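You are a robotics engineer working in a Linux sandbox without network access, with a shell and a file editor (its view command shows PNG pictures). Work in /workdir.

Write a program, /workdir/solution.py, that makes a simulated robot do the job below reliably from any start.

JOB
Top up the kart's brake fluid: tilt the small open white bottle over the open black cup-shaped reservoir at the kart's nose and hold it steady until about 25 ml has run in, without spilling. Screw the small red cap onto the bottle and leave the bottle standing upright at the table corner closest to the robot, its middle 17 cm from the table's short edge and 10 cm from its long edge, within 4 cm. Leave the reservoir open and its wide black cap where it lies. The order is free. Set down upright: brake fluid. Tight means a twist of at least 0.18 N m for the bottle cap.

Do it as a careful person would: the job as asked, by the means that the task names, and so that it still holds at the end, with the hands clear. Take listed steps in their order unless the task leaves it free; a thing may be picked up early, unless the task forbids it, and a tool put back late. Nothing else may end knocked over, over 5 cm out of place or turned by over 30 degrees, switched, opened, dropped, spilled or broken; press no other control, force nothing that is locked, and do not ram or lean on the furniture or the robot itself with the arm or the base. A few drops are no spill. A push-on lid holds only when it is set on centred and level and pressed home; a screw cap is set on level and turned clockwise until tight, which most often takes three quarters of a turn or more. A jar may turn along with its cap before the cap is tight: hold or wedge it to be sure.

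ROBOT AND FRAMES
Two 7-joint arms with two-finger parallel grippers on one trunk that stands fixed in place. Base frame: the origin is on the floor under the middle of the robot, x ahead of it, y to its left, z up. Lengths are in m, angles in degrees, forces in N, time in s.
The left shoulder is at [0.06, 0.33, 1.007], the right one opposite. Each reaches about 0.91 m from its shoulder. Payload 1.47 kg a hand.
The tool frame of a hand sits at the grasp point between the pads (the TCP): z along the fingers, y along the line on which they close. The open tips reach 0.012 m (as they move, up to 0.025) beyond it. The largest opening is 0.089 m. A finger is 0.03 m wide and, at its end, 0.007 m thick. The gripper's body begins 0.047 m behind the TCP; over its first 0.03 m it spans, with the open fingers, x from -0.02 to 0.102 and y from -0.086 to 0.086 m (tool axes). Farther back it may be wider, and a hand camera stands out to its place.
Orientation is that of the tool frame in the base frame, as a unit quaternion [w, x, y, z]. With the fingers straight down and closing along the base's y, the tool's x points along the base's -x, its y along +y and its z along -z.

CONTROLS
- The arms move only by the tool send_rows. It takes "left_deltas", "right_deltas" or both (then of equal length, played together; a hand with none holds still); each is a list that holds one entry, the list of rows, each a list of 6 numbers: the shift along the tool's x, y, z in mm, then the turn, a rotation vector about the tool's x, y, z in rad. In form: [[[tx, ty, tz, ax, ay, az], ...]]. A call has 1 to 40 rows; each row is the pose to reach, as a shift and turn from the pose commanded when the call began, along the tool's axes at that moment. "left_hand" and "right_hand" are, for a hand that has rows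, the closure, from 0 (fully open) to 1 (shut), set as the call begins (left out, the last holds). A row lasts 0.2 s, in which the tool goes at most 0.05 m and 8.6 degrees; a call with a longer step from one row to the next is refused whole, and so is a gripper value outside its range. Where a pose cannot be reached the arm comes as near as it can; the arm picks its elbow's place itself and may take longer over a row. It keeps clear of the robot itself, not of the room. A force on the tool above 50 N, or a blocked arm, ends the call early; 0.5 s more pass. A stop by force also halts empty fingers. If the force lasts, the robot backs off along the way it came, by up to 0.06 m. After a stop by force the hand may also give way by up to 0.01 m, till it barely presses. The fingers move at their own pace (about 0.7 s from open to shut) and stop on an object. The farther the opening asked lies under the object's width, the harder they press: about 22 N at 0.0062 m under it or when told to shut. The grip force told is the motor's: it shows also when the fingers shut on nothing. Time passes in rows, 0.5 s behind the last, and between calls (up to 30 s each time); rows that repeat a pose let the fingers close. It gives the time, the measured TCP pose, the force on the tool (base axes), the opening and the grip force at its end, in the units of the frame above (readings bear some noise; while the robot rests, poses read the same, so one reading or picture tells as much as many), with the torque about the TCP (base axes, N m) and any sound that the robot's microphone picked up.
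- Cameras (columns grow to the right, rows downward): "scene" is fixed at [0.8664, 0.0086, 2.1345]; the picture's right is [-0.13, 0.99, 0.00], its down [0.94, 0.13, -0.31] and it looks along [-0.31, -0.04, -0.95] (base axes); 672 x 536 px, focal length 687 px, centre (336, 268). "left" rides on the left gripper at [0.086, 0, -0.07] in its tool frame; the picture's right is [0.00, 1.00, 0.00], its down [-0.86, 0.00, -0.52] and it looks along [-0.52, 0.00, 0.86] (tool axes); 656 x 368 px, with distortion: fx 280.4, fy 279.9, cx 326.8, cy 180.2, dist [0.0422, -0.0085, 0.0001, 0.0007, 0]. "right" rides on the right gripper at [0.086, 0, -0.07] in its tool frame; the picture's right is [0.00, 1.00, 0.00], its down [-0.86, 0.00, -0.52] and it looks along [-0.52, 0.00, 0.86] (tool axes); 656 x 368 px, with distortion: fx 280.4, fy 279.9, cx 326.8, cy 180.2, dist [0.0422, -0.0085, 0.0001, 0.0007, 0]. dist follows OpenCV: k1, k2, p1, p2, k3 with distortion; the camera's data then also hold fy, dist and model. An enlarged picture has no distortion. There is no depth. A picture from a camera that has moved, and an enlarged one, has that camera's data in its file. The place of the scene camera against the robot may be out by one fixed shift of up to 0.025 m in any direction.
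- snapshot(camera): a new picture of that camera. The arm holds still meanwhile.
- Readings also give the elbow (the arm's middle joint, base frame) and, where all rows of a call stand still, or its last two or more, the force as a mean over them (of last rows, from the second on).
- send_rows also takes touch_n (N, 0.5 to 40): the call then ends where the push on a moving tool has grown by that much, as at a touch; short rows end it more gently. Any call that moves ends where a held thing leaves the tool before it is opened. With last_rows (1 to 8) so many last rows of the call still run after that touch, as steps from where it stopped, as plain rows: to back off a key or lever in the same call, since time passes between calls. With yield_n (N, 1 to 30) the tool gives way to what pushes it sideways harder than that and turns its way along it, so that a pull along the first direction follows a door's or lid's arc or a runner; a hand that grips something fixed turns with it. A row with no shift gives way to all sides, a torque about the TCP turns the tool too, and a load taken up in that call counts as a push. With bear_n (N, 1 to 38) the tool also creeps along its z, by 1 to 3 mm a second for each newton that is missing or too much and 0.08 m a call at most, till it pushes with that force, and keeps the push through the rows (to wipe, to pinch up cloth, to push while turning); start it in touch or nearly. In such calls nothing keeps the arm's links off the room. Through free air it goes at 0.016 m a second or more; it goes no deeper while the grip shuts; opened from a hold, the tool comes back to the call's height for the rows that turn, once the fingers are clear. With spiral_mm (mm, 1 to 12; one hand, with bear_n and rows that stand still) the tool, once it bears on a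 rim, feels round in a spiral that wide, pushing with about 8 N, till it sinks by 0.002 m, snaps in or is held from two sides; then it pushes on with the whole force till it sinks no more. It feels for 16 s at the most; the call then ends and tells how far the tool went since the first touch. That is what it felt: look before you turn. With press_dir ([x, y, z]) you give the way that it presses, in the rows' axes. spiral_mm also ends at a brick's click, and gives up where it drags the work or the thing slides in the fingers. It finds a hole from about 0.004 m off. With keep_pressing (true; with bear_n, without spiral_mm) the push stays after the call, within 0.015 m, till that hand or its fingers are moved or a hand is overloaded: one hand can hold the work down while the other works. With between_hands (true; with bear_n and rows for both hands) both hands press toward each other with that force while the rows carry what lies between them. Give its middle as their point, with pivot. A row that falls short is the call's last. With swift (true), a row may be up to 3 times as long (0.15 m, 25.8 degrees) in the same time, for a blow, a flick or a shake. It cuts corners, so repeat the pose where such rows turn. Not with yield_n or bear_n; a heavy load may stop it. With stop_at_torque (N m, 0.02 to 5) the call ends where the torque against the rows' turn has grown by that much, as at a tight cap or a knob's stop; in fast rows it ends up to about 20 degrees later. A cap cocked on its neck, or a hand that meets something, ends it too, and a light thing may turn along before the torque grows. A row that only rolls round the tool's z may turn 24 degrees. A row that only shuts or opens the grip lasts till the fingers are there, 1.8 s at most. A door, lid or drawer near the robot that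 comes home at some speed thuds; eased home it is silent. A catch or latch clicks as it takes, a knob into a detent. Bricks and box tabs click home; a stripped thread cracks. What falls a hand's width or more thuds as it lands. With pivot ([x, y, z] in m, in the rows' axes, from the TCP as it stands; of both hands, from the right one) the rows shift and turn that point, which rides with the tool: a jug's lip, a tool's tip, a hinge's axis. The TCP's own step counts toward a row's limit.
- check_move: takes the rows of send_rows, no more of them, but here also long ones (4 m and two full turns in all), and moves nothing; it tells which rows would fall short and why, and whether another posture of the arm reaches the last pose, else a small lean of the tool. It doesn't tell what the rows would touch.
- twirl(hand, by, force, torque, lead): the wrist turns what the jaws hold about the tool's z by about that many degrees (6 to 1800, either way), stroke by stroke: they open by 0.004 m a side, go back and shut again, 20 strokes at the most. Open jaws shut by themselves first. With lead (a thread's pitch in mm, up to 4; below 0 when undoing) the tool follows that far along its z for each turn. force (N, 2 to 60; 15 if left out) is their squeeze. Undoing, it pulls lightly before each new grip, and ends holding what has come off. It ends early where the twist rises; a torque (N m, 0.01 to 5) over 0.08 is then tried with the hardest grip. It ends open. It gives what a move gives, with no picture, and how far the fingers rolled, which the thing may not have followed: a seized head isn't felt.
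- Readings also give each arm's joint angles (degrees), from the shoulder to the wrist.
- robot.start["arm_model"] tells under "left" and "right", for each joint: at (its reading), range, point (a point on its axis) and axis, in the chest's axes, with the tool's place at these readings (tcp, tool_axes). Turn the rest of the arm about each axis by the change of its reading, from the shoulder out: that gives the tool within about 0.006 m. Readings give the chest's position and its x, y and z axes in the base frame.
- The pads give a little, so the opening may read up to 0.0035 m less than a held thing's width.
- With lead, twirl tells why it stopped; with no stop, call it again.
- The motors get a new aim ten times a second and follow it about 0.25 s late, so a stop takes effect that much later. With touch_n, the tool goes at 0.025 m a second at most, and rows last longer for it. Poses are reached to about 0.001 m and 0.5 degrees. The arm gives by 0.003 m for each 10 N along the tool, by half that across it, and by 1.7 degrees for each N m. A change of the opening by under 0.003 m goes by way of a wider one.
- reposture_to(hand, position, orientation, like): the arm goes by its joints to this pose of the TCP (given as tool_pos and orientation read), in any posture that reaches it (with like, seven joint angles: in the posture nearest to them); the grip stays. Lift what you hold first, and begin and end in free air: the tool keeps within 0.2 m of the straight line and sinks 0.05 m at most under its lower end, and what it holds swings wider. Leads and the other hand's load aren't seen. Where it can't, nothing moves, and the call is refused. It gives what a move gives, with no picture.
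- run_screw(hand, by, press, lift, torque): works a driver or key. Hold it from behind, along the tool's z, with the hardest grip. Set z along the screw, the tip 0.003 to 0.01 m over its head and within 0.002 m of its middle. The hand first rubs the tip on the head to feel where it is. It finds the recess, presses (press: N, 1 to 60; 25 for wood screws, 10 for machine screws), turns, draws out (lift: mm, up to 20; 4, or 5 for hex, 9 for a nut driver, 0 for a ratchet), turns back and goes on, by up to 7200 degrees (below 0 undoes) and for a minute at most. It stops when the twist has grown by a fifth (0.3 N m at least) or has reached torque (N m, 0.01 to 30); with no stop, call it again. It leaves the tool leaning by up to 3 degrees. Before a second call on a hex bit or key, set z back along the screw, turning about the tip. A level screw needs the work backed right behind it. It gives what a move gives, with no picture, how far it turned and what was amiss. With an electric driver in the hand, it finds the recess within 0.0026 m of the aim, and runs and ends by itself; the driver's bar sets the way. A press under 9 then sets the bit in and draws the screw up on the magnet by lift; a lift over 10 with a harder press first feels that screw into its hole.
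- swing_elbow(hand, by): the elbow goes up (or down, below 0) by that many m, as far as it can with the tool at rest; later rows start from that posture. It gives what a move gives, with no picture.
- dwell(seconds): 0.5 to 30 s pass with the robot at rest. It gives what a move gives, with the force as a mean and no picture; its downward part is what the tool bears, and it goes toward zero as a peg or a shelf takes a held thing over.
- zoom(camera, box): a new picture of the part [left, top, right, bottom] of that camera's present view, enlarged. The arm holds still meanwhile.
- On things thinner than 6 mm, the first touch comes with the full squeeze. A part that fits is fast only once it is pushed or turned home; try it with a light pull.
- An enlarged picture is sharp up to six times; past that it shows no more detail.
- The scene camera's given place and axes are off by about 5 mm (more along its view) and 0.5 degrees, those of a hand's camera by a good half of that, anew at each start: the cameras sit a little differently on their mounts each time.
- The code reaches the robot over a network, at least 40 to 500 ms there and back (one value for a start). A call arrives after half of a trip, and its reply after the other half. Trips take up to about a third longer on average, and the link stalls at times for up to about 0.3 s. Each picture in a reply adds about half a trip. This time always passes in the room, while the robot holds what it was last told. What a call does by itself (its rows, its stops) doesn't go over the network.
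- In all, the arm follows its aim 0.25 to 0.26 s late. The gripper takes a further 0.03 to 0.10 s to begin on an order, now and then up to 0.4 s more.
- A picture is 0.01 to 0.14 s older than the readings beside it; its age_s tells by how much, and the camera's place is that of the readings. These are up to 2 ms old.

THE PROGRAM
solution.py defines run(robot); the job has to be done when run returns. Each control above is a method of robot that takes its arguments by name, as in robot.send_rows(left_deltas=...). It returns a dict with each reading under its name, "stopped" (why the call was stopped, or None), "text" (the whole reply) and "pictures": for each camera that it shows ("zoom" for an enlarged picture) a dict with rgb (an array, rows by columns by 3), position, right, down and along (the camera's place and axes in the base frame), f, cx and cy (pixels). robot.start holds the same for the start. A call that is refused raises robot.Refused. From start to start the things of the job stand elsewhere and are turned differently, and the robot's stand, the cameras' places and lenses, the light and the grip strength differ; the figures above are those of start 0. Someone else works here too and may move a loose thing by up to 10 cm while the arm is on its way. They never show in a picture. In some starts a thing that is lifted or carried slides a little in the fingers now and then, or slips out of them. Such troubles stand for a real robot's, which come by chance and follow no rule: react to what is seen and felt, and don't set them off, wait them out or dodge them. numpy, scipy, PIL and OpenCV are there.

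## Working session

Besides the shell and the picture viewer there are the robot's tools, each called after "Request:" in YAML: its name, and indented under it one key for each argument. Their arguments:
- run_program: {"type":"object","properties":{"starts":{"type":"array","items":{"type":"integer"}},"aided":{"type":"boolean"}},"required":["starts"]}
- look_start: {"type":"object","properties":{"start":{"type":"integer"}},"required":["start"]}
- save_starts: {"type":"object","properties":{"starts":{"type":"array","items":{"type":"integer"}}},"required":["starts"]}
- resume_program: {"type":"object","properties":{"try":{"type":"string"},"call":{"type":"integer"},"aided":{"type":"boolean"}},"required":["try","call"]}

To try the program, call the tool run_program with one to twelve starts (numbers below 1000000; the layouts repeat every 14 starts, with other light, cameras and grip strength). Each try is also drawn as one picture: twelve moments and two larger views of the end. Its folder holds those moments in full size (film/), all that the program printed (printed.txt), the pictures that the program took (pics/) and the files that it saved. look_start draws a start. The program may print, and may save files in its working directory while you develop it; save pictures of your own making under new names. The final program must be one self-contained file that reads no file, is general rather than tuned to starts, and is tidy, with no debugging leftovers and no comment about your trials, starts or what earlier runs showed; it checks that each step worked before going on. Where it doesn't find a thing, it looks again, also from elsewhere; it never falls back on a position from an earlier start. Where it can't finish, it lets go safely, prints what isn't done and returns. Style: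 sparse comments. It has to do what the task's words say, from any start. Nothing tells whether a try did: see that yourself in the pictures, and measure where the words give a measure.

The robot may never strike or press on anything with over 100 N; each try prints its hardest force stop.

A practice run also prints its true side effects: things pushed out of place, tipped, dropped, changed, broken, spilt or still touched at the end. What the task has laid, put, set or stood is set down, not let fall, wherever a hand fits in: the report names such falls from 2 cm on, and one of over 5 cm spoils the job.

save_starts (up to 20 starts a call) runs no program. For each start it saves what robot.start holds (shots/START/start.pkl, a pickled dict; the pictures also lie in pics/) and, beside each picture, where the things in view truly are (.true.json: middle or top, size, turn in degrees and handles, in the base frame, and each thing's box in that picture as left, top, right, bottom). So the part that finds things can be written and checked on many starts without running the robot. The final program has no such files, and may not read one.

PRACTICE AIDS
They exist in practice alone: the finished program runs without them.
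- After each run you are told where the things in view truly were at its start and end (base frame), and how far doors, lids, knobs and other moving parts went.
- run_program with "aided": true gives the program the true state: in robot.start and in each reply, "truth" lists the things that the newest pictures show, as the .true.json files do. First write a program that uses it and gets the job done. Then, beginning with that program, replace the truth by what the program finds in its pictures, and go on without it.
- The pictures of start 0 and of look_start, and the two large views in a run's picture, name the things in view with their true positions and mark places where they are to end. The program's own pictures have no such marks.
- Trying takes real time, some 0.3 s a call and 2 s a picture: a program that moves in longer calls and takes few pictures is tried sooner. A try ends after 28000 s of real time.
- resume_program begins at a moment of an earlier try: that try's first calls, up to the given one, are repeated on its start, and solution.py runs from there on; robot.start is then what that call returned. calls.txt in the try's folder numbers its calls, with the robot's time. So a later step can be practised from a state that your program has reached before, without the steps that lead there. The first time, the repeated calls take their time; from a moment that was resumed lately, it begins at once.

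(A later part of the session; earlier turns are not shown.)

View /workdir/view/m.png

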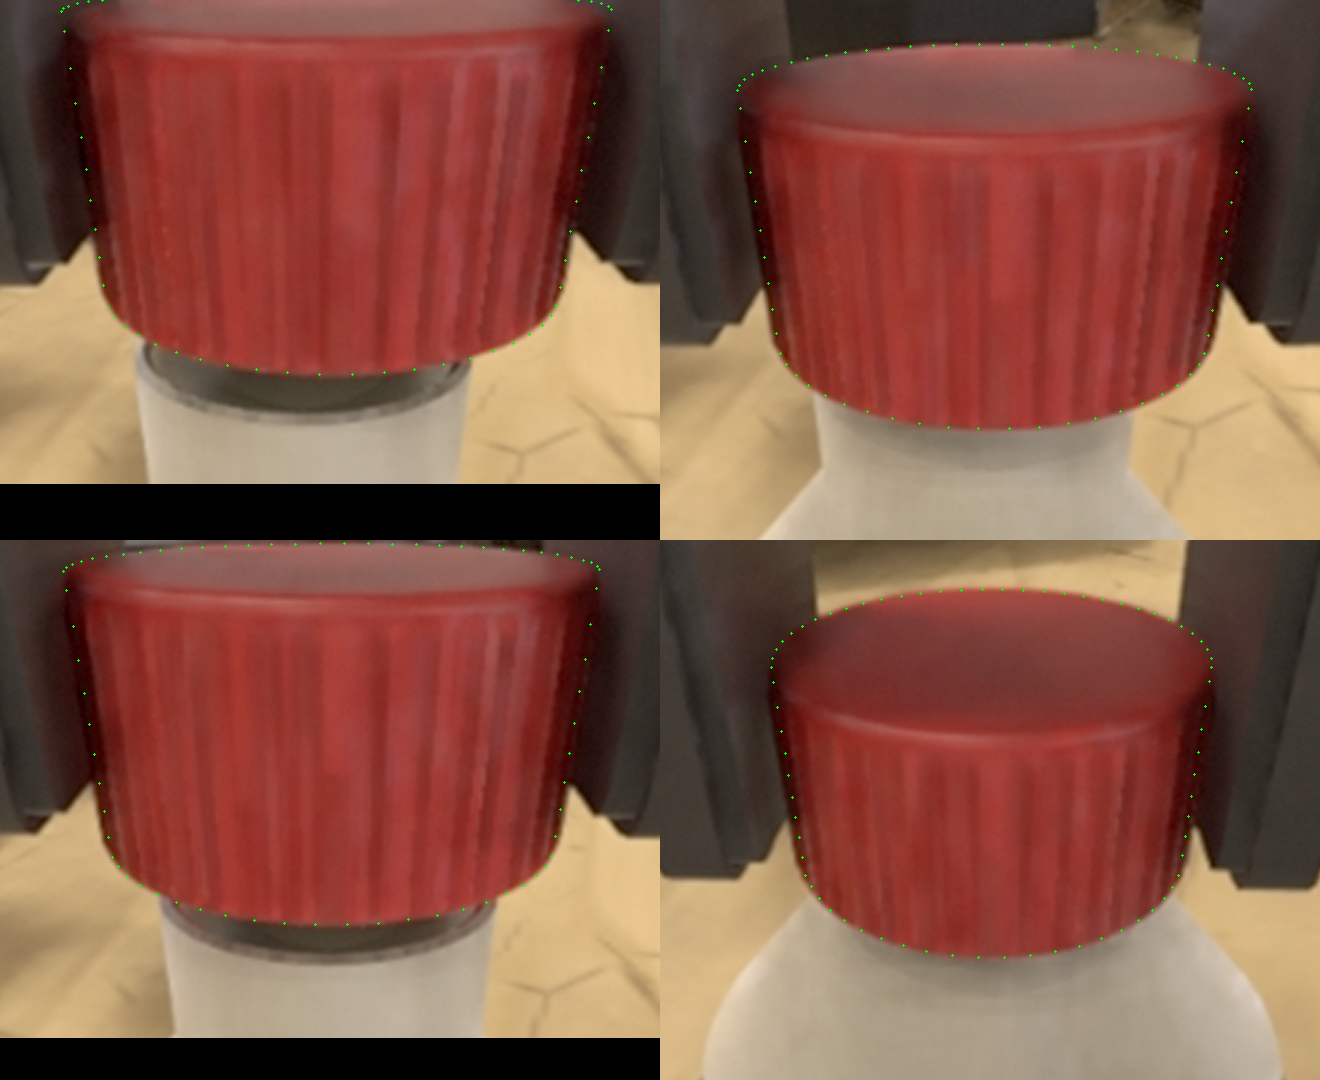

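```bash
cd /workdir && ls && cat build.sh && wc -l src/* dev/* && cat src/a_geom.py src/b_vision.py
```

```text
__pycache__
build.sh
dev
pics
runs
shots
solution.py
src
start0
view
#!/bin/bash
cd /workdir; cat src/[a-z]_*.py "$@" > solution.py; python3 -m py_compile solution.py && wc -l solution.py
   72 src/a_geom.py
  247 src/b_vision.py
  149 src/c_arm.py
  379 src/d_job.py
   31 dev/e1.py
   28 dev/e2.py
   34 dev/e3.py
   37 dev/e4.py
   26 dev/e5.py
   14 dev/e6.py
   34 dev/e7.py
   17 dev/k1.py
   14 dev/k2.py
   10 dev/k3.py
    8 dev/k4.py
   33 dev/kin.py
   26 dev/kinpart.py
   80 dev/lib0.py
   17 dev/mont.py
   28 dev/off.py
   12 dev/t1.py
   19 dev/t2.py
   15 dev/t3.py
   16 dev/t4.py
   23 dev/t5.py
   10 dev/t6.py
   23 dev/t7.py
   16 dev/t8.py
   34 dev/trace.py
   23 dev/vis.py
 1475 total
"""Tops up the kart's brake fluid, screws the cap on the bottle and stands it at the table corner.

The left hand holds the bottle from the side. The right hand watches the level in the
reservoir with its camera, then fetches the cap and screws it on.
"""
from collections import namedtuple

import cv2
import numpy as np
from scipy.ndimage import gaussian_filter1d, map_coordinates
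from scipy.spatial.transform import Rotation, Slerp

UP = np.array([0.0, 0.0, 1.0])
TABLE_Z = 0.92

# Round things: (height, radius) pairs from foot to top, and the radius of the opening.
Shape = namedtuple("Shape", "profile bore")
BOTTLE = Shape(np.array([[0, 0.027], [0.003, 0.0298], [0.085, 0.0298], [0.1053, 0.014], [0.12, 0.014]]), 0.012)
CAP = Shape(np.array([[0, 0.0175], [0.018, 0.0175]]), 0)
RESERVOIR = Shape(np.array([[-0.035, 0.03], [0, 0.03]]), 0.027)
RIM_Z = TABLE_Z + 0.262


class Failed(Exception):
    pass


def norm(v):
    return float(np.linalg.norm(v))


def unit(v):
    return np.asarray(v, float) / np.linalg.norm(v, axis=-1, keepdims=True)


def heading(yaw):
    return np.array([np.cos(np.radians(yaw)), np.sin(np.radians(yaw)), 0.0])


def bearing(v):
    return float(np.degrees(np.arctan2(v[1], v[0])))


def angle(a, b):
    return float(np.degrees(np.arccos(np.clip(unit(a) @ unit(b), -1, 1))))


def turn(axis, degrees):
    return Rotation.from_rotvec(unit(axis) * np.radians(degrees)).as_matrix()


def swing(a, b):
    """The shortest rotation that takes direction a to b."""
    return turn(np.cross(a, b), angle(a, b)) if 1e-3 < angle(a, b) else np.eye(3)


def at_height(p, z):
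    return np.array([p[0], p[1], z])


def ring(radius, n=48):
    a = np.linspace(0, 2 * np.pi, n, endpoint=False)
    return radius * np.c_[np.cos(a), np.sin(a), np.zeros(n)]


def patch(centre, reach, step):
    """A level disc of points."""
    k = np.arange(-round(reach / step), round(reach / step) + 1) * step
    x, y = np.meshgrid(k, k)
    keep = np.hypot(x, y) <= reach
    return centre + np.c_[x[keep], y[keep], np.zeros(keep.sum())]


class View:
    """A picture with its camera."""

    def __init__(self, picture):
        self.rgb = np.asarray(picture["rgb"], np.float32)
        self.eye = np.array(picture["position"], float)
        self.axes = np.array([picture[k] for k in ("right", "down", "along")], float)
        self.focal = np.array([picture["f"], picture.get("fy", picture["f"])], float)
        self.centre = np.array([picture["cx"], picture["cy"]], float) - 0.5
        self.dist = np.array(picture.get("dist", np.zeros(5)), float)
        self.log = np.log(cv2.GaussianBlur(self.rgb, (0, 0), 0.7) + 12)
        red, self.green, self.blue = cv2.split(self.log)
        self.yellow = self.green - self.blue
        self.white = self.blue - 2 * self.yellow
        self.red = red - self.green - np.abs(self.yellow)

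    def project(self, points):
        d = (np.asarray(points) - self.eye) @ self.axes.T
        xy = d[..., :2] / np.maximum(d[..., 2:], 1e-3)
        r = np.minimum((xy ** 2).sum(-1, keepdims=True), 3)
        k1, k2, _, _, k3 = self.dist
        return self.centre + self.focal * xy * (1 + r * (k1 + r * (k2 + r * k3)))

    def on_plane(self, pixel, z):
        seen = (np.asarray(pixel, float) - self.centre) / self.focal
        xy = cv2.undistortPoints(seen.reshape(1, 1, 2), np.eye(3), self.dist).ravel()
        ray = np.r_[xy, 1] @ self.axes
        return self.eye + ray * (z - self.eye[2]) / ray[2]

    def sees(self, points, margin=0):
        uv = self.project(points)
        return ((uv >= margin) & (uv <= np.array(self.rgb.shape[1::-1]) - 1 - margin)).all(-1)

    def scale(self, point):
        """Pixels a metre at that point."""
        return self.focal[0] / max((point - self.eye) @ self.axes[2], 0.02)

    def wood(self):
        """Yellowness and brightness of the table top, which fills much of the picture."""
        yellow = np.percentile(self.yellow[self.green > np.percentile(self.green, 35)], 90)
        return yellow, np.median(self.green[np.abs(self.yellow - yellow) < 0.06])


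def sample(image, uv):
    return map_coordinates(np.asarray(image, np.float32), [uv[..., 1], uv[..., 0]], order=1, mode="nearest")


def outline(shape, foot, axis, eye, step=0.004):
    """The visible edges of a round thing: their points, directions and outward normals."""
    frame = swing(UP, axis)
    eye = (eye - foot) @ frame
    heights, radii = shape.profile.T
    out = ring(1, int(2 * np.pi * radii.mean() / step))
    around = np.cross(UP, out)
    parts, normals = [], [0 * out - UP]
    for h0, h1, r0, slope in zip(heights, heights[1:], radii, np.diff(radii) / np.diff(heights)):
        normals.append(unit(out - slope * UP))
        grazing = (r0 + slope * (eye[2] - h0)) / max(norm(eye[:2]), 1e-6)
        for side in (-1, 1) if abs(grazing) < 1 else ():
            d = heading(bearing(eye) + side * np.degrees(np.arccos(grazing)))
            h = np.arange(h0 + step / 2, h1, step)[:, None]
            parts.append(np.broadcast_arrays(d * (r0 + slope * (h - h0)) + UP * h, UP + d * slope, d - slope * UP))
    normals.append(0 * out + UP)
    for (h, r), below, above in zip(shape.profile, normals, normals[1:]):
        edge = out * r + UP * h
        keep = ((eye - edge) * below).sum(1) * ((eye - edge) * above).sum(1) < 0
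        parts.append((edge[keep], around[keep], (below + above)[keep]))
    if shape.bore and eye[2] > heights[-1]:
        parts.append((out * shape.bore + UP * heights[-1], around, -out))
    points, along, outward = (np.vstack(p) for p in zip(*parts))
    rays = points[:, None] + unit(eye - points)[:, None] * np.linspace(0.002, 0.12, 40)[:, None]
    solid = np.interp(rays[..., 2], heights, radii, left=0, right=0) - 0.0003
    free = (np.hypot(rays[..., 0], rays[..., 1]) > solid).all(1)
    return foot + points[free] @ frame.T, along[free] @ frame.T, outward[free] @ frame.T


def picture_normals(view, points, along, outward):
    uv = view.project(points)
    normal = unit(view.project(points + 1e-4 * along) - uv + 1e-12)[:, ::-1] * [1, -1]
    return normal * np.sign(((view.project(points + 1e-4 * outward) - uv) * normal).sum(1))[:, None]


def edge_field(image, blur, floor=0.03):
    """Each pixel's edge normal as a doubled angle; its length nears 1 on a clean edge."""
    gx, gy = (cv2.Sobel(image, cv2.CV_32F, *d, scale=0.125) for d in ((1, 0), (0, 1)))
    xx, yy, xy = (np.atleast_3d(a).mean(-1) for a in (gx * gx, gy * gy, gx * gy))
    field = np.dstack([xx - yy, 2 * xy]) / (xx + yy + floor ** 2)[..., None]
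    return cv2.copyMakeBorder(cv2.GaussianBlur(field, (0, 0), blur), 1, 1, 1, 1, cv2.BORDER_CONSTANT, value=0)


def search(view, shape, places, step, axis=UP):
    """How well the thing's outline matches the picture at each of the places, which lie step apart."""
    mid = places.mean(0)
    field = edge_field(view.log, max(0.7, 0.4 * step * view.scale(mid)))
    scores = np.zeros(len(places))
    tiles = np.unique(np.floor(places / (0.1 * norm(mid - view.eye))), axis=0, return_inverse=True)[1].ravel()
    for tile in range(tiles.max() + 1):
        group = places[tiles == tile]
        points, along, outward = outline(shape, group.mean(0), axis, view.eye)
        if len(points):
            nx, ny = picture_normals(view, points, along, outward).T
            uv = np.rint(view.project(points + (group - group.mean(0))[:, None])) + 1
            u, v = np.moveaxis(np.clip(uv, 0, np.array(field.shape[1::-1]) - 1).astype(int), -1, 0)
            scores[tiles == tile] = (field[v, u] * np.c_[nx * nx - ny * ny, 2 * nx * ny]).sum(-1).mean(-1)
    return scores


def peaks(places, scores, count, apart):
    scores = scores.copy()
    for _ in range(count):
        best = int(np.argmax(scores))
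        if np.isfinite(scores[best]):
            yield places[best]
        scores[np.linalg.norm(places - places[best], axis=1) < apart] = -np.inf


Fit = namedtuple("Fit", "foot axis quality")


def fit(view, image, shape, foot, axis=UP, slack=(0.02, 0.02, 0.001), lean=0.001, reach=0.004, signed=True):
    """Draws the outline onto the edges of a one-channel image in which the thing is bright (if signed).

    slack (m) and lean (rad) tell how far the place and the axis may be from the given ones.
    """
    trust = 1 / np.r_[slack, lean, lean, lean]
    moved = np.zeros(6)
    mid = shape.profile[:, 0].mean()
    centre, quality = foot + axis * mid, 0.0
    scale = view.scale(centre)
    grain = max(0.6, 0.00025 * scale)
    for span in np.geomspace(max(reach * scale, 4 * grain), 3 * grain, 6):
        points, along, outward = outline(shape, centre - axis * mid, axis, view.eye, 0.0015)
        seen = view.sees(points, 3)
        if seen.sum() < 20:
            return Fit(foot, axis, 0.0)
        points, normal = points[seen], picture_normals(view, points, along, outward)[seen]
        uv = view.project(points)
        t = np.linspace(-span, span, 41)
        strips = sample(image, uv[:, None] + normal[:, None] * t[:, None])
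        drop = -gaussian_filter1d(strips, max(grain / (t[1] - t[0]), 0.7), axis=1, order=1, mode="nearest")
        drop = (drop if signed else np.abs(drop)) * grain / (t[1] - t[0])
        best = np.argmax((drop * (1 - 0.5 * (t / span) ** 2))[:, 1:-1], axis=1) + 1
        a, b, c = (drop[np.arange(len(uv)), best + k] for k in (-1, 0, 1))
        miss = t[best] + (t[1] - t[0]) * np.clip((a - c) / np.minimum(2 * (a - 2 * b + c), -1e-9), -1, 1)
        strength = np.clip(b / 0.04, 0, 1) ** 2
        motions = [np.eye(3)[k] for k in range(3)] + [np.cross(np.eye(3)[k], points - centre) for k in range(3)]
        jacobian = np.array([((view.project(points + 1e-5 * m) - uv) * normal).sum(1) / 1e-5 for m in motions]).T
        change = np.zeros(6)
        for width in np.geomspace(span, max(grain, span / 4), 6):
            w = strength / (1 + ((miss - jacobian @ change) / width) ** 2) ** 2 / (3 * grain) ** 2
            change = np.linalg.solve(jacobian.T * w @ jacobian + np.diag(trust ** 2),
                                     jacobian.T * w @ miss - trust ** 2 * moved)
        moved += change
        centre, axis = centre + change[:3], Rotation.from_rotvec(change[3:]).apply(axis)
        quality = float(np.mean(np.sqrt(strength) * (np.abs(miss - jacobian @ change) < 1.5 * grain)))
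    return Fit(centre - axis * mid, axis, quality)


class Table:
    """The table corner nearest the robot, from a picture that looks down on it."""

    def __init__(self, view):
        cell = 0.004
        x, y = np.meshgrid(np.arange(0, 1.2, cell), np.arange(-0.8, 0.8, cell), indexing="ij")
        grid = np.dstack([x, y, np.full(x.shape, TABLE_Z)])
        yellow, green = view.wood()
        wood = (view.yellow > yellow - 0.14) & (view.green > green - 0.3) & (view.red < 0)
        wood = view.sees(grid) & (sample(wood, view.project(grid)) > 0.5)
        if wood.sum() < 3000:
            raise Failed("the table is not in view")
        wood = cv2.morphologyEx(wood.astype(np.uint8), cv2.MORPH_OPEN, np.ones((3, 3)))
        border = max(cv2.findContours(wood, cv2.RETR_EXTERNAL, cv2.CHAIN_APPROX_NONE)[0], key=cv2.contourArea)
        border = grid[border[:, 0, 1], border[:, 0, 0]]
        nearest = border[np.argmin(np.hypot(border[:, 0], border[:, 1]))]
        border = border[np.linalg.norm(border - nearest, axis=1) < 0.45]
        support = 0
        for yaw in np.arange(-110, 20, 0.5):
            edges = np.array([heading(yaw), heading(yaw + 90)])
            depth = border @ edges.T
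            low = np.percentile(depth, 8, axis=0)
            count = (np.abs(depth - low) < cell).sum(0).prod()
            if count > support:
                support, self.edges, self.corner = count, edges, at_height(low @ edges, TABLE_Z)
        if support < 600:
            raise Failed("the table's corner is not in view")

    def places(self, z, step, margin=0.0, depth=0.65):
        k = np.arange(-margin, depth, step)
        return at_height(self.corner, z) + np.dstack(np.meshgrid(k, k)).reshape(-1, 2) @ self.edges

    def inset(self, points):
        return ((points - self.corner) @ self.edges.T).min(-1)


def share(view, mask, places, skin):
    """For each place, the share of the skin's points that fall on the mask."""
    points = places[:, None] + skin
    return (sample(mask, view.project(points)) * view.sees(points)).mean(1)


def find_bottle(view, places, step):
    yellow, green = view.wood()
    pale = share(view, (view.yellow < yellow - 0.14) & (view.green > green - 0.7), places, ring(0.022, 12) + UP * 0.092)
    places, pale = places[pale > 0.4], pale[pale > 0.4]
    if not len(places):
        return None
    scores = search(view, BOTTLE, places, step) + 0.2 * pale
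    if view.axes[2, 2] < -0.8:
        scores += 0.3 * share(view, view.green < green - 0.8, places, ring(0.006, 6) + UP * 0.12)
    best = places[np.argmax(scores)]
    found = fit(view, view.white, BOTTLE, best)
    return found if found.quality > 0.4 else None


def find_cap(view, table, z=TABLE_Z):
    """The cap as a red spot of the right size over the table."""
    count, _, stats, centres = cv2.connectedComponentsWithStats((view.red > 0.2).astype(np.uint8))
    fits = []
    for k in range(1, count):
        foot = view.on_plane(centres[k], z + 0.009) - UP * 0.009
        size = np.sqrt(stats[k, cv2.CC_STAT_AREA]) / view.scale(foot)
        if 0.018 < size < 0.045 and table.inset(foot) > -0.03 and norm(foot[:2] - table.corner[:2]) < 0.7:
            fits.append(fit(view, view.red, CAP, foot, reach=0.006))
    best = max(fits, key=lambda f: f.quality, default=None)
    return best if best and best.quality > 0.4 else None


def find_reservoir(view, places, step):
    """The places that look most like the black cup, the best first."""
    bright = np.percentile(view.green, 75)
    black = share(view, view.green < bright - 1.0, places, np.vstack([ring(0.025, 12), ring(0.02, 12)]))
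    places, black = places[black > 0.15], black[black > 0.15]
    if not len(places):
        return []
    return list(peaks(places, search(view, RESERVOIR, places, step) + 0.2 * black, 3, 0.03))


def liquid_depth(view, rim, near=None):
    """How far under the rim the liquid meets the far wall, and how strong that edge is."""
    depths = np.arange(0.004, 0.05, 0.0001) if near is None else near + np.arange(-0.007, 0.002, 0.0001)
    away = bearing(rim - view.eye)
    arc = np.array([heading(away + a) for a in np.linspace(-50, 50, 61)]) * RESERVOIR.bore
    wall = sample(view.green, view.project(rim + arc - UP * depths[:, None, None]))
    edge = np.abs(np.median(gaussian_filter1d(wall, 4, axis=0, order=1, mode="nearest"), axis=1)) * 10
    return depths[np.argmax(edge)], edge.max()
```

```bash
cd /workdir && cat src/c_arm.py
```

```text
def side_grip(yaw, pitch=5):
    """Fingers nearly level and pointing along yaw, the camera on top."""
    z = heading(yaw) * np.cos(np.radians(pitch)) - UP * np.sin(np.radians(pitch))
    y = heading(yaw - 90)
    return np.array([np.cross(y, z), y, z]).T


def top_grip(yaw, lean=0):
    """Fingers down, the camera looking towards yaw; with lean, the fingers point that way too."""
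    return side_grip(yaw + 180, 90 + lean)


class Chain:
    """The arm's joints, as robot.start gives them."""

    def __init__(self, model, chest):
        self.zero, self.limits = np.array(model["at"]), np.array(model["range"])
        self.points, self.axes = np.array(model["point"]) + chest, unit(model["axis"])
        self.tcp, self.tool = np.array(model["tcp"]) + chest, np.array(model["tool_axes"]).T

    def pose(self, joints):
        R, shift, points, axes = np.eye(3), np.zeros(3), [], []
        turns = Rotation.from_rotvec(self.axes * np.radians(joints - self.zero)[:, None]).as_matrix()
        for point, axis, r in zip(self.points, self.axes, turns):
            points.append(R @ point + shift)
            axes.append(R @ axis)
            shift, R = shift + R @ (point - r @ point), R @ r
        return R @ self.tcp + shift, R @ self.tool, np.array(points), np.array(axes)

    def solve(self, p, R, joints):
        joints = np.array(joints, float)
        for _ in range(100):
            tcp, tool, points, axes = self.pose(joints)
            error = np.r_[p - tcp, 0.3 * Rotation.from_matrix(R @ tool.T).as_rotvec()]
            if norm(error) < 3e-4:
                return joints
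            jacobian = np.vstack([np.cross(axes, tcp - points).T, 0.3 * axes.T])
            change = jacobian.T @ np.linalg.solve(jacobian @ jacobian.T + 1e-4 * np.eye(6), error)
            joints = np.clip(joints + np.degrees(change / max(1, np.abs(change).max() / 0.3)), *self.limits.T)
        return None


def rotation_between(a, b):
    return float(np.degrees(Rotation.from_matrix(a.T @ b).magnitude()))


def glide(poses, step, spin):
    """Poses at most step (m) and spin (degrees) apart along the given ones, easing in and out."""
    lengths = [max(norm(b[0] - a[0]) / step, rotation_between(a[1], b[1]) / spin, 1e-6) for a, b in zip(poses, poses[1:])]
    marks = np.r_[0, np.cumsum(lengths)]
    speeds = np.array([1 / 3])
    while speeds.sum() < marks[-1]:
        k = np.arange(1, len(speeds) + 2)
        speeds = np.minimum(1, np.minimum(k, k[::-1]) / 3)
    at = np.minimum(np.cumsum(speeds) / speeds.sum() * marks[-1], marks[-1])
    places = np.array([np.interp(at, marks, c) for c in np.transpose([p for p, _ in poses])]).T
    return list(zip(places, Slerp(marks, Rotation.from_matrix([R for _, R in poses]))(at).as_matrix()))


class Link:
    """The robot and its newest readings."""

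    def __init__(self, robot):
        self.robot, self.readings = robot, dict(robot.start)

    def call(self, name, **arguments):
        try:
            reply = getattr(self.robot, name)(**arguments)
        except self.robot.Refused as why:
            raise Failed(f"{name} was refused: {why}") from why
        self.readings.update(reply)
        return reply

    def look(self, camera):
        return View(self.call("snapshot", camera=camera)["pictures"][camera])

    def zoom(self, camera, box):
        return View(self.call("zoom", camera=camera, box=box)["pictures"]["zoom"])


class Arm:
    def __init__(self, link, side):
        self.link, self.side = link, side
        self.chain = Chain(link.readings["arm_model"][side], link.readings["chest position"])
        self.shoulder = self.chain.points[0]

    def read(self, name):
        return np.array(self.link.readings[f"{self.side}_{name}"], float)

    @property
    def place(self):
        return self.read("tool_pos")

    @property
    def axes(self):
        return Rotation.from_quat(np.roll(self.read("orientation"), -1)).as_matrix()

    def holds(self, width):
        return self.read("grip_force") > 5 and abs(self.read("opening") - width) < 0.007

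    def send(self, rows, closure=None, **options):
        """True if the call ended at the touch or the twist that it was told to feel for."""
        if closure is not None:
            options[f"{self.side}_hand"] = closure
        options[f"{self.side}_deltas"] = [np.asarray(rows, float).tolist()]
        stopped = self.link.call("send_rows", **options)["stopped"]
        if stopped and not {"touch_n", "stop_at_torque"} & set(options):
            raise Failed(f"the {self.side} arm was stopped: {stopped}")
        return bool(stopped)

    def move(self, *poses, step=0.045, spin=7, short=0.01, **options):
        """Goes through the poses; fails if it ends more than short from the last."""
        path = glide([(self.place, self.axes), *poses], step, spin)
        for part in np.array_split(np.arange(len(path)), -(-len(path) // 36)):
            p0, R0 = self.place, self.axes
            rows = [np.r_[(path[k][0] - p0) @ R0 * 1000, Rotation.from_matrix(R0.T @ path[k][1]).as_rotvec()] for k in part]
            if self.send(rows, **options):
                return True
            p, R = path[part[-1]]
            if norm(self.place - p) > short or rotation_between(self.axes, R) > 400 * short:
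                raise Failed(f"the {self.side} arm does not reach {p.round(2)}")
        return False

    def shift(self, by, **options):
        return self.move((self.place + by, self.axes), **options)

    def roll(self, degrees, spin=23, sink=0.0, **options):
        parts = np.linspace(0, 1, int(np.ceil(abs(degrees) / spin)) + 1)[1:]
        return self.send(np.outer(parts, [0, 0, sink * 1000, 0, 0, np.radians(degrees)]), **options)

    def grip(self, closure):
        self.send(np.zeros((1, 6)), closure)

    def take_posture(self, p, R, like):
        """Goes to the pose in the posture nearest to like, by steps that keep the way short."""
        start, end = self.read("joint angles"), self.chain.solve(p, R, like)
        if end is None:
            raise Failed(f"no posture of the {self.side} arm reaches {p.round(2)}")
        for joints in np.linspace(start, end, int(np.abs(end - start).max() / 80) + 2)[1:]:
            place, axes = self.chain.pose(joints)[:2]
            orientation = np.roll(Rotation.from_matrix(axes).as_quat(), 1)
            reply = self.link.call("reposture_to", hand=self.side, position=place.tolist(),
                                   orientation=orientation.tolist(), like=joints.tolist())
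            if reply["stopped"]:
                raise Failed(f"the {self.side} arm was stopped: {reply['stopped']}")
        if np.abs(self.read("joint angles") - end).max() > 60:
            raise Failed(f"the {self.side} arm is not in the posture it needs")
```

```bash
cd /workdir && cat src/d_job.py; cat dev/trace.py dev/off.py dev/mont.py
```

```text
DOSE = 25.0  # ml
EMPTY_BOTTLE = 30.0  # g
DENSITY = 1.05  # g/ml
GOAL_FROM_SHORT_EDGE, GOAL_FROM_LONG_EDGE = 0.17, 0.10
TWIST = 0.3  # N m, well over what counts as tight
CAP_GRIP = 0.028  # TCP over the cap's foot
CAP_CLEAR = 0.35  # closure that clears the cap

# Poses in free air, each with joint angles that suit the work that follows.
LEFT_READY = (np.array([0.44, 0.04, 1.2]), side_grip(0), [14, -21, 27, 125, -100, 33, 115])
RIGHT_LEVEL = (np.array([0.42, -0.36, 1.32]), side_grip(50, 21), [-40, -30, 10, 110, 65, 80, -70])
RIGHT_DOWN = (np.array([0.42, -0.3, 1.2]), top_grip(-30), [10, -12, 3, 100, 0, 95, -140])

CAMERA_AT = np.array([0.086, 0, -0.07])
CAMERA_DIP = 31.2  # degrees towards the fingers

# The gripper round the bottle, as boxes in the tool's frame: fingers, links, body, camera.
GRIPPER = [((-0.016, 0.016), (-0.046, 0.046), (-0.03, 0.025)), ((-0.016, 0.016), (-0.062, 0.062), (-0.045, -0.02)),
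           ((-0.016, 0.016), (-0.08, 0.08), (-0.08, -0.04)), ((-0.04, 0.04), (-0.052, 0.052), (-0.15, -0.047)),
           ((0.066, 0.118), (-0.023, 0.023), (-0.102, -0.057))]


def box_points(box, step=0.005):
    return np.stack(np.meshgrid(*(np.linspace(a, b, int((b - a) / step) + 2) for a, b in box)), -1).reshape(-1, 3)


def spill_tilt(ml):
    """The tilt at which the bottle, filled with that much, begins to run."""
    x, y, z = box_points(((-0.03, 0.03), (-0.03, 0.03), (0.002, 0.12)), 0.002).T
    inside = np.hypot(x, y) < np.interp(z, *BOTTLE.profile.T) - 0.002
    cell = np.prod([np.diff(np.unique(c))[0] for c in (x, y, z)]) * 1e6
    tilts = np.arange(100, 29, -5)
    kept = [(inside & ((z - 0.12) * np.cos(a) < (x - BOTTLE.bore) * np.sin(a))).sum() * cell for a in np.radians(tilts)]
    return float(np.interp(ml, kept, tilts))


class Pour:
    """Hand poses that keep the bottle's lip over the reservoir, as low as clears it."""

    def __init__(self, rim, yaw, foot, axis):
        self.rim, self.yaw, self.axis = rim, yaw, axis
        level = side_grip(yaw)
        self.upright = swing(level @ axis, UP) @ level
        self.lip = foot + axis * 0.12 + heading(yaw - 90) @ self.upright * BOTTLE.bore
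        skin = [ring(np.interp(h, *BOTTLE.profile.T), 24) + UP * h for h in np.linspace(0, 0.12, 41)]
        self.solid = np.vstack([foot + np.vstack(skin) @ self.upright, *map(box_points, GRIPPER)]) - self.lip

    def pose(self, tilt):
        R = turn(heading(self.yaw), tilt) @ self.upright
        lip = self.rim - 0.006 * heading(self.yaw - 90)
        solid = lip - self.rim + self.solid @ R.T
        outside = np.maximum(np.hypot(solid[:, 0], solid[:, 1]) - 0.036, 0)
        return lip + UP * (0.01 - (solid[:, 2] + 6 * outside).min()) - R @ self.lip, R

    def path(self, start, end):
        return [self.pose(a) for a in np.linspace(start, end, int(abs(end - start) / 3) + 2)[1:]]

    def tilt(self, R):
        return angle(R @ self.axis, UP)


class Job:
    def __init__(self, robot):
        self.link = Link(robot)
        self.left, self.right = Arm(self.link, "left"), Arm(self.link, "right")
        self.table = self.rim = self.goal = self.bottle = self.cap = None
        self.scene_error = np.zeros(3)
        self.squint = 0.0  # how far aside the left camera sees what the fingers centre
        self.held = None  # the bottle's foot and axis in the left tool's frame
        self.first_depth = None
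        self.poured = 0.0

    # Looking

    def scene(self):
        view = self.link.look("scene")
        view.eye = view.eye - self.scene_error
        return view

    def left_view(self):
        view = self.link.look("left")
        view.eye = view.eye - self.left.axes[:, 1] * self.squint
        return view

    def survey(self):
        self.right.take_posture(*RIGHT_LEVEL)
        view = self.scene()
        self.table = Table(view)
        cups = find_reservoir(view, self.table.places(RIM_Z, 0.003, 0.06), 0.003)
        if not cups:
            raise Failed("the reservoir is not in view")
        self.rim = cups[0]
        bottle = find_bottle(view, self.table.places(TABLE_Z, 0.003, 0.02), 0.003)
        self.bottle = bottle and bottle.foot
        # The kart lies lengthwise, so the short edge is the one by its nose.
        long, short = sorted(self.table.edges, key=lambda edge: edge @ (self.rim - self.table.corner))
        self.goal = self.table.corner + GOAL_FROM_SHORT_EDGE * long + GOAL_FROM_LONG_EDGE * short
        self.left.take_posture(*LEFT_READY)

    def seek_bottle(self):
        """Looks over the whole table: with the scene camera, then with the left hand's from two sides."""
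        places = self.table.places(TABLE_Z, 0.003, 0.02)
        for yaw in (None, -25, 5):
            if yaw is not None:
                self.left.move((LEFT_READY[0], side_grip(yaw, 30)))
            found = find_bottle(self.scene() if yaw is None else self.left_view(), places, 0.003)
            if found:
                return found.foot
        raise Failed("the bottle is not in view")

    def seek_cap(self):
        """Looks over the whole table: with the scene camera, then with the right hand's from two sides."""
        for yaw in (None, 20, -30):
            if yaw is not None:
                self.right.move((RIGHT_DOWN[0], top_grip(yaw)))
            found = find_cap(self.scene() if yaw is None else self.link.look("right"), self.table)
            if found:
                return found.foot
        raise Failed("the cap is not in view")

    def check_bottle(self):
        """Measures how the bottle sits in the left hand."""
        view = self.left_view()
        p, R = self.left.place, self.left.axes
        foot, axis = self.held
        if not self.left.holds(0.059):
            raise Failed("the bottle is not in the hand")
        best = fit(view, view.white, BOTTLE, p + R @ foot, R @ axis, (0.01,) * 3, 0.1)
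        if best.quality < 0.7:
            slides = box_points(((-0.035, 0.015), (0, 0), (-0.015, 0.015)), 0.002)
            for pitch in (-16, -8, 0, 8, 16):
                Q = R @ turn([0, 1, 0], pitch)
                places = p + Q @ foot + slides @ R.T
                place = places[np.argmax(search(view, BOTTLE, places, 0.002, Q @ axis))]
                best = max(best, fit(view, view.white, BOTTLE, place, Q @ axis, (0.01,) * 3, 0.1), key=lambda f: f.quality)
        if best.quality < 0.4:
            raise Failed("the bottle cannot be made out in the hand")
        self.held = (best.foot - p) @ R, best.axis @ R
        return best

    # The bottle

    def approach_yaw(self, foot):
        return bearing(foot - self.left.shoulder) + 24

    def grasp_bottle(self, height):
        """Closes the left hand round the standing bottle, looking again at each stage of the way."""
        stages = [(0.13, 0.17), (0.09, height), (0.0, height)]
        if self.bottle is None:
            self.bottle = self.seek_bottle()
        stage = 0 if self.left.place[2] > TABLE_Z + 0.1 else 1
        for _ in range(10):
            yaw = self.approach_yaw(self.bottle)
            back, up = stages[stage]
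            self.left.move((at_height(self.bottle - back * heading(yaw), TABLE_Z + up), side_grip(yaw)),
                           closure=0.0, step=0.025 if stage == 2 else 0.045)
            view = self.left_view()
            reach, step = (0.03, 0.002) if stage == 2 else (0.13, 0.003)
            found = find_bottle(view, patch(self.bottle, reach, step), step)
            moved = norm((found.foot - self.bottle)[:2]) if found else np.inf
            if found:
                self.bottle = at_height(found.foot, TABLE_Z)
            if moved < (0.05, 0.015, 0.004)[stage]:
                if stage == 2:
                    break
                stage += 1
            elif stage < 2 or not found:
                if stage:
                    self.left.shift(-(0.12 - back) * heading(yaw))
                    self.left.shift(UP * (stages[0][1] - height))
                stage = 0
                if not found:
                    self.left.move(LEFT_READY[:2])
                    self.bottle = self.seek_bottle()
        else:
            raise Failed("the bottle does not stay where it was seen")
        self.left.grip(1.0)
        self.held = (found.foot - self.left.place) @ self.left.axes, UP @ self.left.axes
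        self.check_bottle()
        foot, axis = self.held
        aside = (foot + axis * height)[1]
        self.squint += aside
        self.held = foot - [0, aside, 0], axis

    def lift_bottle(self):
        """Draws the bottle out from under whatever may be over it, and up."""
        p, R = self.left.place, self.left.axes
        back = -heading(bearing(R[:, 2]))
        self.left.move((p + UP * 0.008, R), (p + 0.04 * back + UP * 0.025, R), step=0.02)
        self.check_bottle()
        self.left.move((p + 0.08 * back + UP * 0.13, R), LEFT_READY[:2])

    def stand_bottle(self, place):
        """Sets the held bottle down upright, lets go and draws the hand back."""
        yaw = self.approach_yaw(place)
        for clearance in (0.06, 0.006):
            foot, axis = self.held
            R = swing(side_grip(yaw) @ axis, UP) @ side_grip(yaw)
            self.left.move((place + UP * clearance - R @ foot, R))
            if clearance > 0.01:
                self.check_bottle()
        if not self.left.shift(-UP * 0.02, step=0.004, touch_n=3.0):
            raise Failed("the table was not felt under the bottle")
        self.bottle = place
        self.release_bottle()

    def release_bottle(self):
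        self.left.grip(0.0)
        self.held = None
        self.left.shift(-0.12 * heading(bearing(self.left.axes[:, 2])))

    # Pouring

    def watch_reservoir(self):
        """Brings the right camera over the reservoir, measures the rim and returns the box to zoom to."""
        for aside, dip in ((20, 52), (10, 60), (30, 46)):
            yaw = bearing(self.rim - self.right.shoulder) + aside
            R = side_grip(yaw, dip - CAMERA_DIP)
            self.right.move((self.rim - 0.3 * side_grip(yaw, dip)[:, 2] - R @ CAMERA_AT, R))
            view = self.link.look("right")
            for place in find_reservoir(view, patch(self.rim, 0.06, 0.002), 0.002):
                box = [int(c) for c in np.tile(view.project(place - UP * 0.008), 2) + [-60, -38, 60, 38]]
                close = self.link.zoom("right", box)
                rim = fit(close, close.green, RESERVOIR, place, slack=(0.01,) * 3, signed=False)
                if rim.quality > 0.55 and liquid_depth(close, rim.foot)[1] > 0.15:
                    error = at_height(self.rim - rim.foot, 0)
                    self.scene_error = self.scene_error + error
                    self.table.corner, self.goal, self.rim = self.table.corner - error, self.goal - error, rim.foot
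                    return box
        raise Failed("the fluid in the reservoir cannot be made out")

    def gauge(self, box):
        """Reads from the level in the reservoir how much has run in."""
        view = self.link.zoom("right", box)
        per_metre = np.pi * RESERVOIR.bore ** 2 * 1e6
        if self.first_depth is None:
            self.first_depth = liquid_depth(view, self.rim)[0]
        depth, edge = liquid_depth(view, self.rim, self.first_depth - self.poured / per_metre)
        if edge < 0.1:
            raise Failed("the level in the reservoir is lost from view")
        self.poured = (self.first_depth - depth) * per_metre
        return self.link.readings["t"]

    def pour(self, box, yaw):
        weight = -self.link.call("dwell", seconds=5)["left_mean force"][2]
        dry = spill_tilt((weight / 9.81e-3 - EMPTY_BOTTLE) / DENSITY + 25)
        self.check_bottle()
        pour = Pour(self.rim, yaw, *self.held)
        then = self.gauge(box)
        self.left.move(*pour.path(15, dry), step=0.02, spin=5)
        self.check_bottle()
        pour, tilt = Pour(self.rim, yaw, *self.held), dry
        for _ in range(60):
            before = self.poured
            now = self.gauge(box)
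            flow, then = max(self.poured - before, 0) / (now - then), now
            if self.poured + 0.8 * flow > DOSE - 1:
                break
            missing = DOSE + 2 - self.poured - 3 * flow
            step = np.clip(missing / 14, 0, 1.2)
            if tilt + step > 110:
                raise Failed("the bottle runs dry")
            self.left.move(pour.pose(tilt + step), spin=2)
            tilt += step
        self.left.move(*pour.path(tilt, tilt - 10), spin=7)
        self.link.call("dwell", seconds=1)
        self.gauge(box)
        self.left.move(*pour.path(tilt - 10, 15), step=0.02, spin=5)

    def top_up(self):
        self.grasp_bottle(0.056)
        self.lift_bottle()
        yaw = bearing(self.rim - self.left.shoulder) + 27
        before = (self.rim - 0.13 * heading(yaw) + UP * 0.1, side_grip(yaw))
        beside = (self.rim + 0.1 * heading(yaw + 100) + UP * 0.1, side_grip(yaw))
        self.left.move(before, beside)
        self.pour(self.watch_reservoir(), yaw)
        self.left.move(beside)
        self.right.move(RIGHT_LEVEL[:2])
        self.left.move(before, LEFT_READY[:2])
        self.stand_bottle(self.goal)
        if self.poured < DOSE - 4:
            raise Failed(f"only {self.poured:.0f} ml have run in")

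    # The cap

    def fetch_cap(self):
        self.right.take_posture(*RIGHT_DOWN)
        foot = self.seek_cap()
        yaw = bearing(foot - self.right.shoulder)
        R = top_grip(yaw - 45)
        above = (at_height(foot - 0.07 * heading(yaw), TABLE_Z + 0.17), R)
        self.right.move(above, closure=CAP_CLEAR)
        for height in (0.09, 0.05):
            found = find_cap(self.link.look("right"), self.table)
            if not found:
                raise Failed("the cap is not where it was seen")
            foot = at_height(found.foot, TABLE_Z)
            self.right.move((foot + UP * height, R))
        found = find_cap(self.link.look("right"), self.table)
        foot = at_height(found.foot, TABLE_Z)
        self.right.move((foot + UP * CAP_GRIP, R), step=0.015)
        self.right.grip(1.0)
        if not self.right.holds(0.035):
            raise Failed("the cap is not in the hand")
        self.right.move((foot + UP * 0.09, R), above)

    def see_cap(self, guess):
        view = self.left_view()
        found = fit(view, view.red, CAP, guess, slack=(0.01,) * 3, lean=0.03, reach=0.007)
        if found.quality < 0.5:
            raise Failed("the cap cannot be made out over the bottle")
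        return found

    def seat_cap(self):
        """Sets the cap on the neck; returns its middle in the right tool's frame."""
        neck = self.check_bottle().foot + UP * 0.12
        R = top_grip(bearing(self.left.axes[:, 2]))
        self.right.move((neck + UP * (CAP_GRIP + 0.008), R))
        # Seen at two opposite rolls, the cap tells its place in the fingers from the camera's own error.
        seen = []
        for roll in (180, -180):
            self.right.roll(roll)
            seen.append(self.see_cap(self.right.place - UP * CAP_GRIP).foot - self.right.place)
        centre = (seen[1] - seen[0]) / 2 @ self.right.axes * [1, 1, 0]
        cap = self.right.place + seen[1]
        for _ in range(3):
            off = neck + UP * 0.003 - cap
            self.right.move((self.right.place + off, R))
            cap = self.see_cap(cap + off).foot
            if norm((neck - cap)[:2]) < 0.0006:
                break
        top = self.right.place[2] + neck[2] - cap[2]
        touched = self.right.shift(-UP * 0.022, step=0.004, touch_n=4.0)
        if not touched or top - self.right.place[2] < 0.007:
            raise Failed("the cap does not go over the neck")
        return centre

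    def twist(self):
        return self.right.read("wrist_torque")[2]

    def tighten(self, centre):
        pivot = centre.tolist()
        self.right.shift(-UP * 0.001)
        for _ in range(12):
            room = 170 - self.right.read("joint angles")[6]
            if room < 25:
                self.right.grip(CAP_CLEAR)
                self.right.roll(-240)
                self.right.grip(1.0)
                continue
            stroke = min(room - 15, 100)
            if self.right.roll(stroke, 8, 0.004 * stroke / 360, pivot=pivot, stop_at_torque=0.14):
                for _ in range(10):
                    self.right.roll(3, 2, pivot=pivot)
                    if self.twist() > TWIST:
                        return
        raise Failed("the cap does not get tight")

    def close_bottle(self):
        self.fetch_cap()
        yaw = self.approach_yaw(self.bottle)
        self.right.move((self.bottle + UP * 0.2, top_grip(yaw)))
        self.grasp_bottle(0.052)
        self.tighten(self.seat_cap())
        self.right.grip(CAP_CLEAR)
        self.right.shift(UP * 0.06)
        self.right.move(RIGHT_DOWN[:2])
        self.release_bottle()

    def work(self):
        self.survey()
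        self.top_up()
        self.close_bottle()


def run(robot):
    Job(robot).work()


# ---- development only ----
import pickle as _pickle, time as _time, traceback as _tb
np.set_printoptions(precision=4, suppress=True, linewidth=220)
_call = Link.call
_N = [0]
def _traced(self, name, **a):
    r = _call(self, name, **a); _N[0] += 1; L = self.readings
    who = [f.name for f in _tb.extract_stack()[:-1] if f.name in vars(Job)][-1:]
    side = a.get("hand") or ("left" if "left_deltas" in a else "right" if "right_deltas" in a else None)
    s = f"{_N[0]} t{L['t']} {''.join(who)} {name} {a.get('camera', '')}"
    if side:
        s += f"{side[0].upper()} {L[side+'_tool_pos']} q{[round(x) for x in L[side+'_joint angles']]} F{L[side+'_force']} T{L[side+'_wrist_torque']} op{L[side+'_opening']}/{L[side+'_grip_force']}"
    odd = [l for l in r['text'].split('\n') if l and not l.startswith(('left_', 'right_', 't:', 'chest', 'stopped', 'truth')) and 'joints allow' not in l and 'times;' not in l and l != 'taken']
    if r.get("stopped"): s += f" STOP[{r['stopped']}]"
    if odd: s += f" TEXT{odd}"
    if "truth" in r and name == "snapshot":
        s += " TRUE " + "; ".join(f"{t['name'][-6:]} {t['centre']} y{t['yaw']} t{t['tilt']}" for t in r["truth"] if t["name"] in ("brake fluid bottle", "bottle cap"))
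    print(s)
    return r
Link.call = _traced
def _show(owner, name, more=None):
    f = vars(owner)[name] if isinstance(owner, type) else owner[name]
    def g(*a, **k):
        t = _time.process_time(); r = f(*a, **k)
        print("    ", name, "->", r, more(*a) if more else "", f"({_time.process_time()-t:.1f}s)")
        return r
    setattr(owner, name, g) if isinstance(owner, type) else owner.__setitem__(name, g)
for _n in ("find_bottle", "find_cap", "find_reservoir", "spill_tilt", "liquid_depth"): _show(globals(), _n)
_show(Job, "check_bottle", lambda j: f"held {j.held} squint {j.squint:.4f}")
_show(Job, "see_cap"); _show(Job, "seat_cap")
_show(Job, "watch_reservoir", lambda j: f"rim {j.rim} err {j.scene_error} goal {j.goal}")
_show(Job, "gauge", lambda j, *a: f"POURED {j.poured:.1f} tilt {angle(j.left.axes @ j.held[1], UP):.1f}")
import sys,glob,json,pickle,numpy as np,cv2,time,types
sys.path.insert(0,'/workdir/dev')
from mont import mont
def lib():
    m=types.ModuleType('S'); src=''.join(open(f).read() for f in sorted(glob.glob('/workdir/src/[a-z]_*.py')))
    open('/tmp/S.py','w').write(src)
    exec(compile(src,'/tmp/S.py','exec'),m.__dict__); return m
S=lib()
np.set_printoptions(precision=4,suppress=True,linewidth=170)
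def pic(path):
    c=json.load(open(path[:-4]+'.json')); c['rgb']=cv2.imread(path)[:,:,::-1].copy(); return c
def view(path): return S.View(pic(path))
def truth(n):
    T={}
    for c in ('left','right','scene'):
        for t in json.load(open(f'/workdir/shots/{n}/pics/000_{c}.true.json'))['things']: T[t['name']]=t
    R=np.array(T['brake fluid reservoir']['centre']); B=np.array(T['brake fluid bottle']['centre']) if 'brake fluid bottle' in T else truth(n%14)['B']
    K=np.array(T['bottle cap']['centre']) if 'bottle cap' in T else R+[-0.1,-0.134,0]
    return dict(B=np.r_[B[:2],0.92],K=np.r_[K[:2],0.92],R=np.r_[R[:2],1.182],C=np.r_[R[:2]-[0.349,0.2945],0.92])
def draw(v,sets,scale=3,gamma=1,box=None,col=(0,255,0)):
    im=(255*(v.rgb/255.)**gamma).astype(np.uint8)[:,:,::-1]
    im=cv2.resize(im,None,fx=scale,fy=scale,interpolation=cv2.INTER_CUBIC)
    for P in sets:
        for u,w in (v.project(P)+0.5)*scale:
            if abs(u)<1e4 and abs(w)<1e4: cv2.circle(im,(int(u),int(w)),1,col,-1)
    if box is not None:
        b=[int(max(0,x*scale)) for x in box]; im=im[b[1]:b[3],b[0]:b[2]]
    return np.ascontiguousarray(im)
import sys, cv2, numpy as np, os
def mont(files,out,cols=2,scale=1.0):
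    ims=[]
    for f in files:
        im=cv2.imread(f) if isinstance(f,str) else f
        if scale!=1: im=cv2.resize(im,None,fx=scale,fy=scale,interpolation=cv2.INTER_AREA if scale<1 else cv2.INTER_CUBIC)
        if isinstance(f,str): cv2.putText(im,os.path.basename(f)[:-4],(4,16),0,0.5,(0,255,255),1)
        ims.append(im)
    H=max(i.shape[0] for i in ims); W=max(i.shape[1] for i in ims)
    while len(ims)%cols: ims.append(np.zeros((1,1,3),np.uint8))
    rows=[]
    for k in range(0,len(ims),cols):
        h=max(i.shape[0] for i in ims[k:k+cols])
        rows.append(np.hstack([cv2.copyMakeBorder(i,0,h-i.shape[0],0,W-i.shape[1],0) for i in ims[k:k+cols]]))
    cv2.imwrite(out,np.vstack(rows))
if __name__=='__main__':
    mont(sys.argv[3:],'/workdir/view/m.png',int(sys.argv[1]),float(sys.argv[2]))
```

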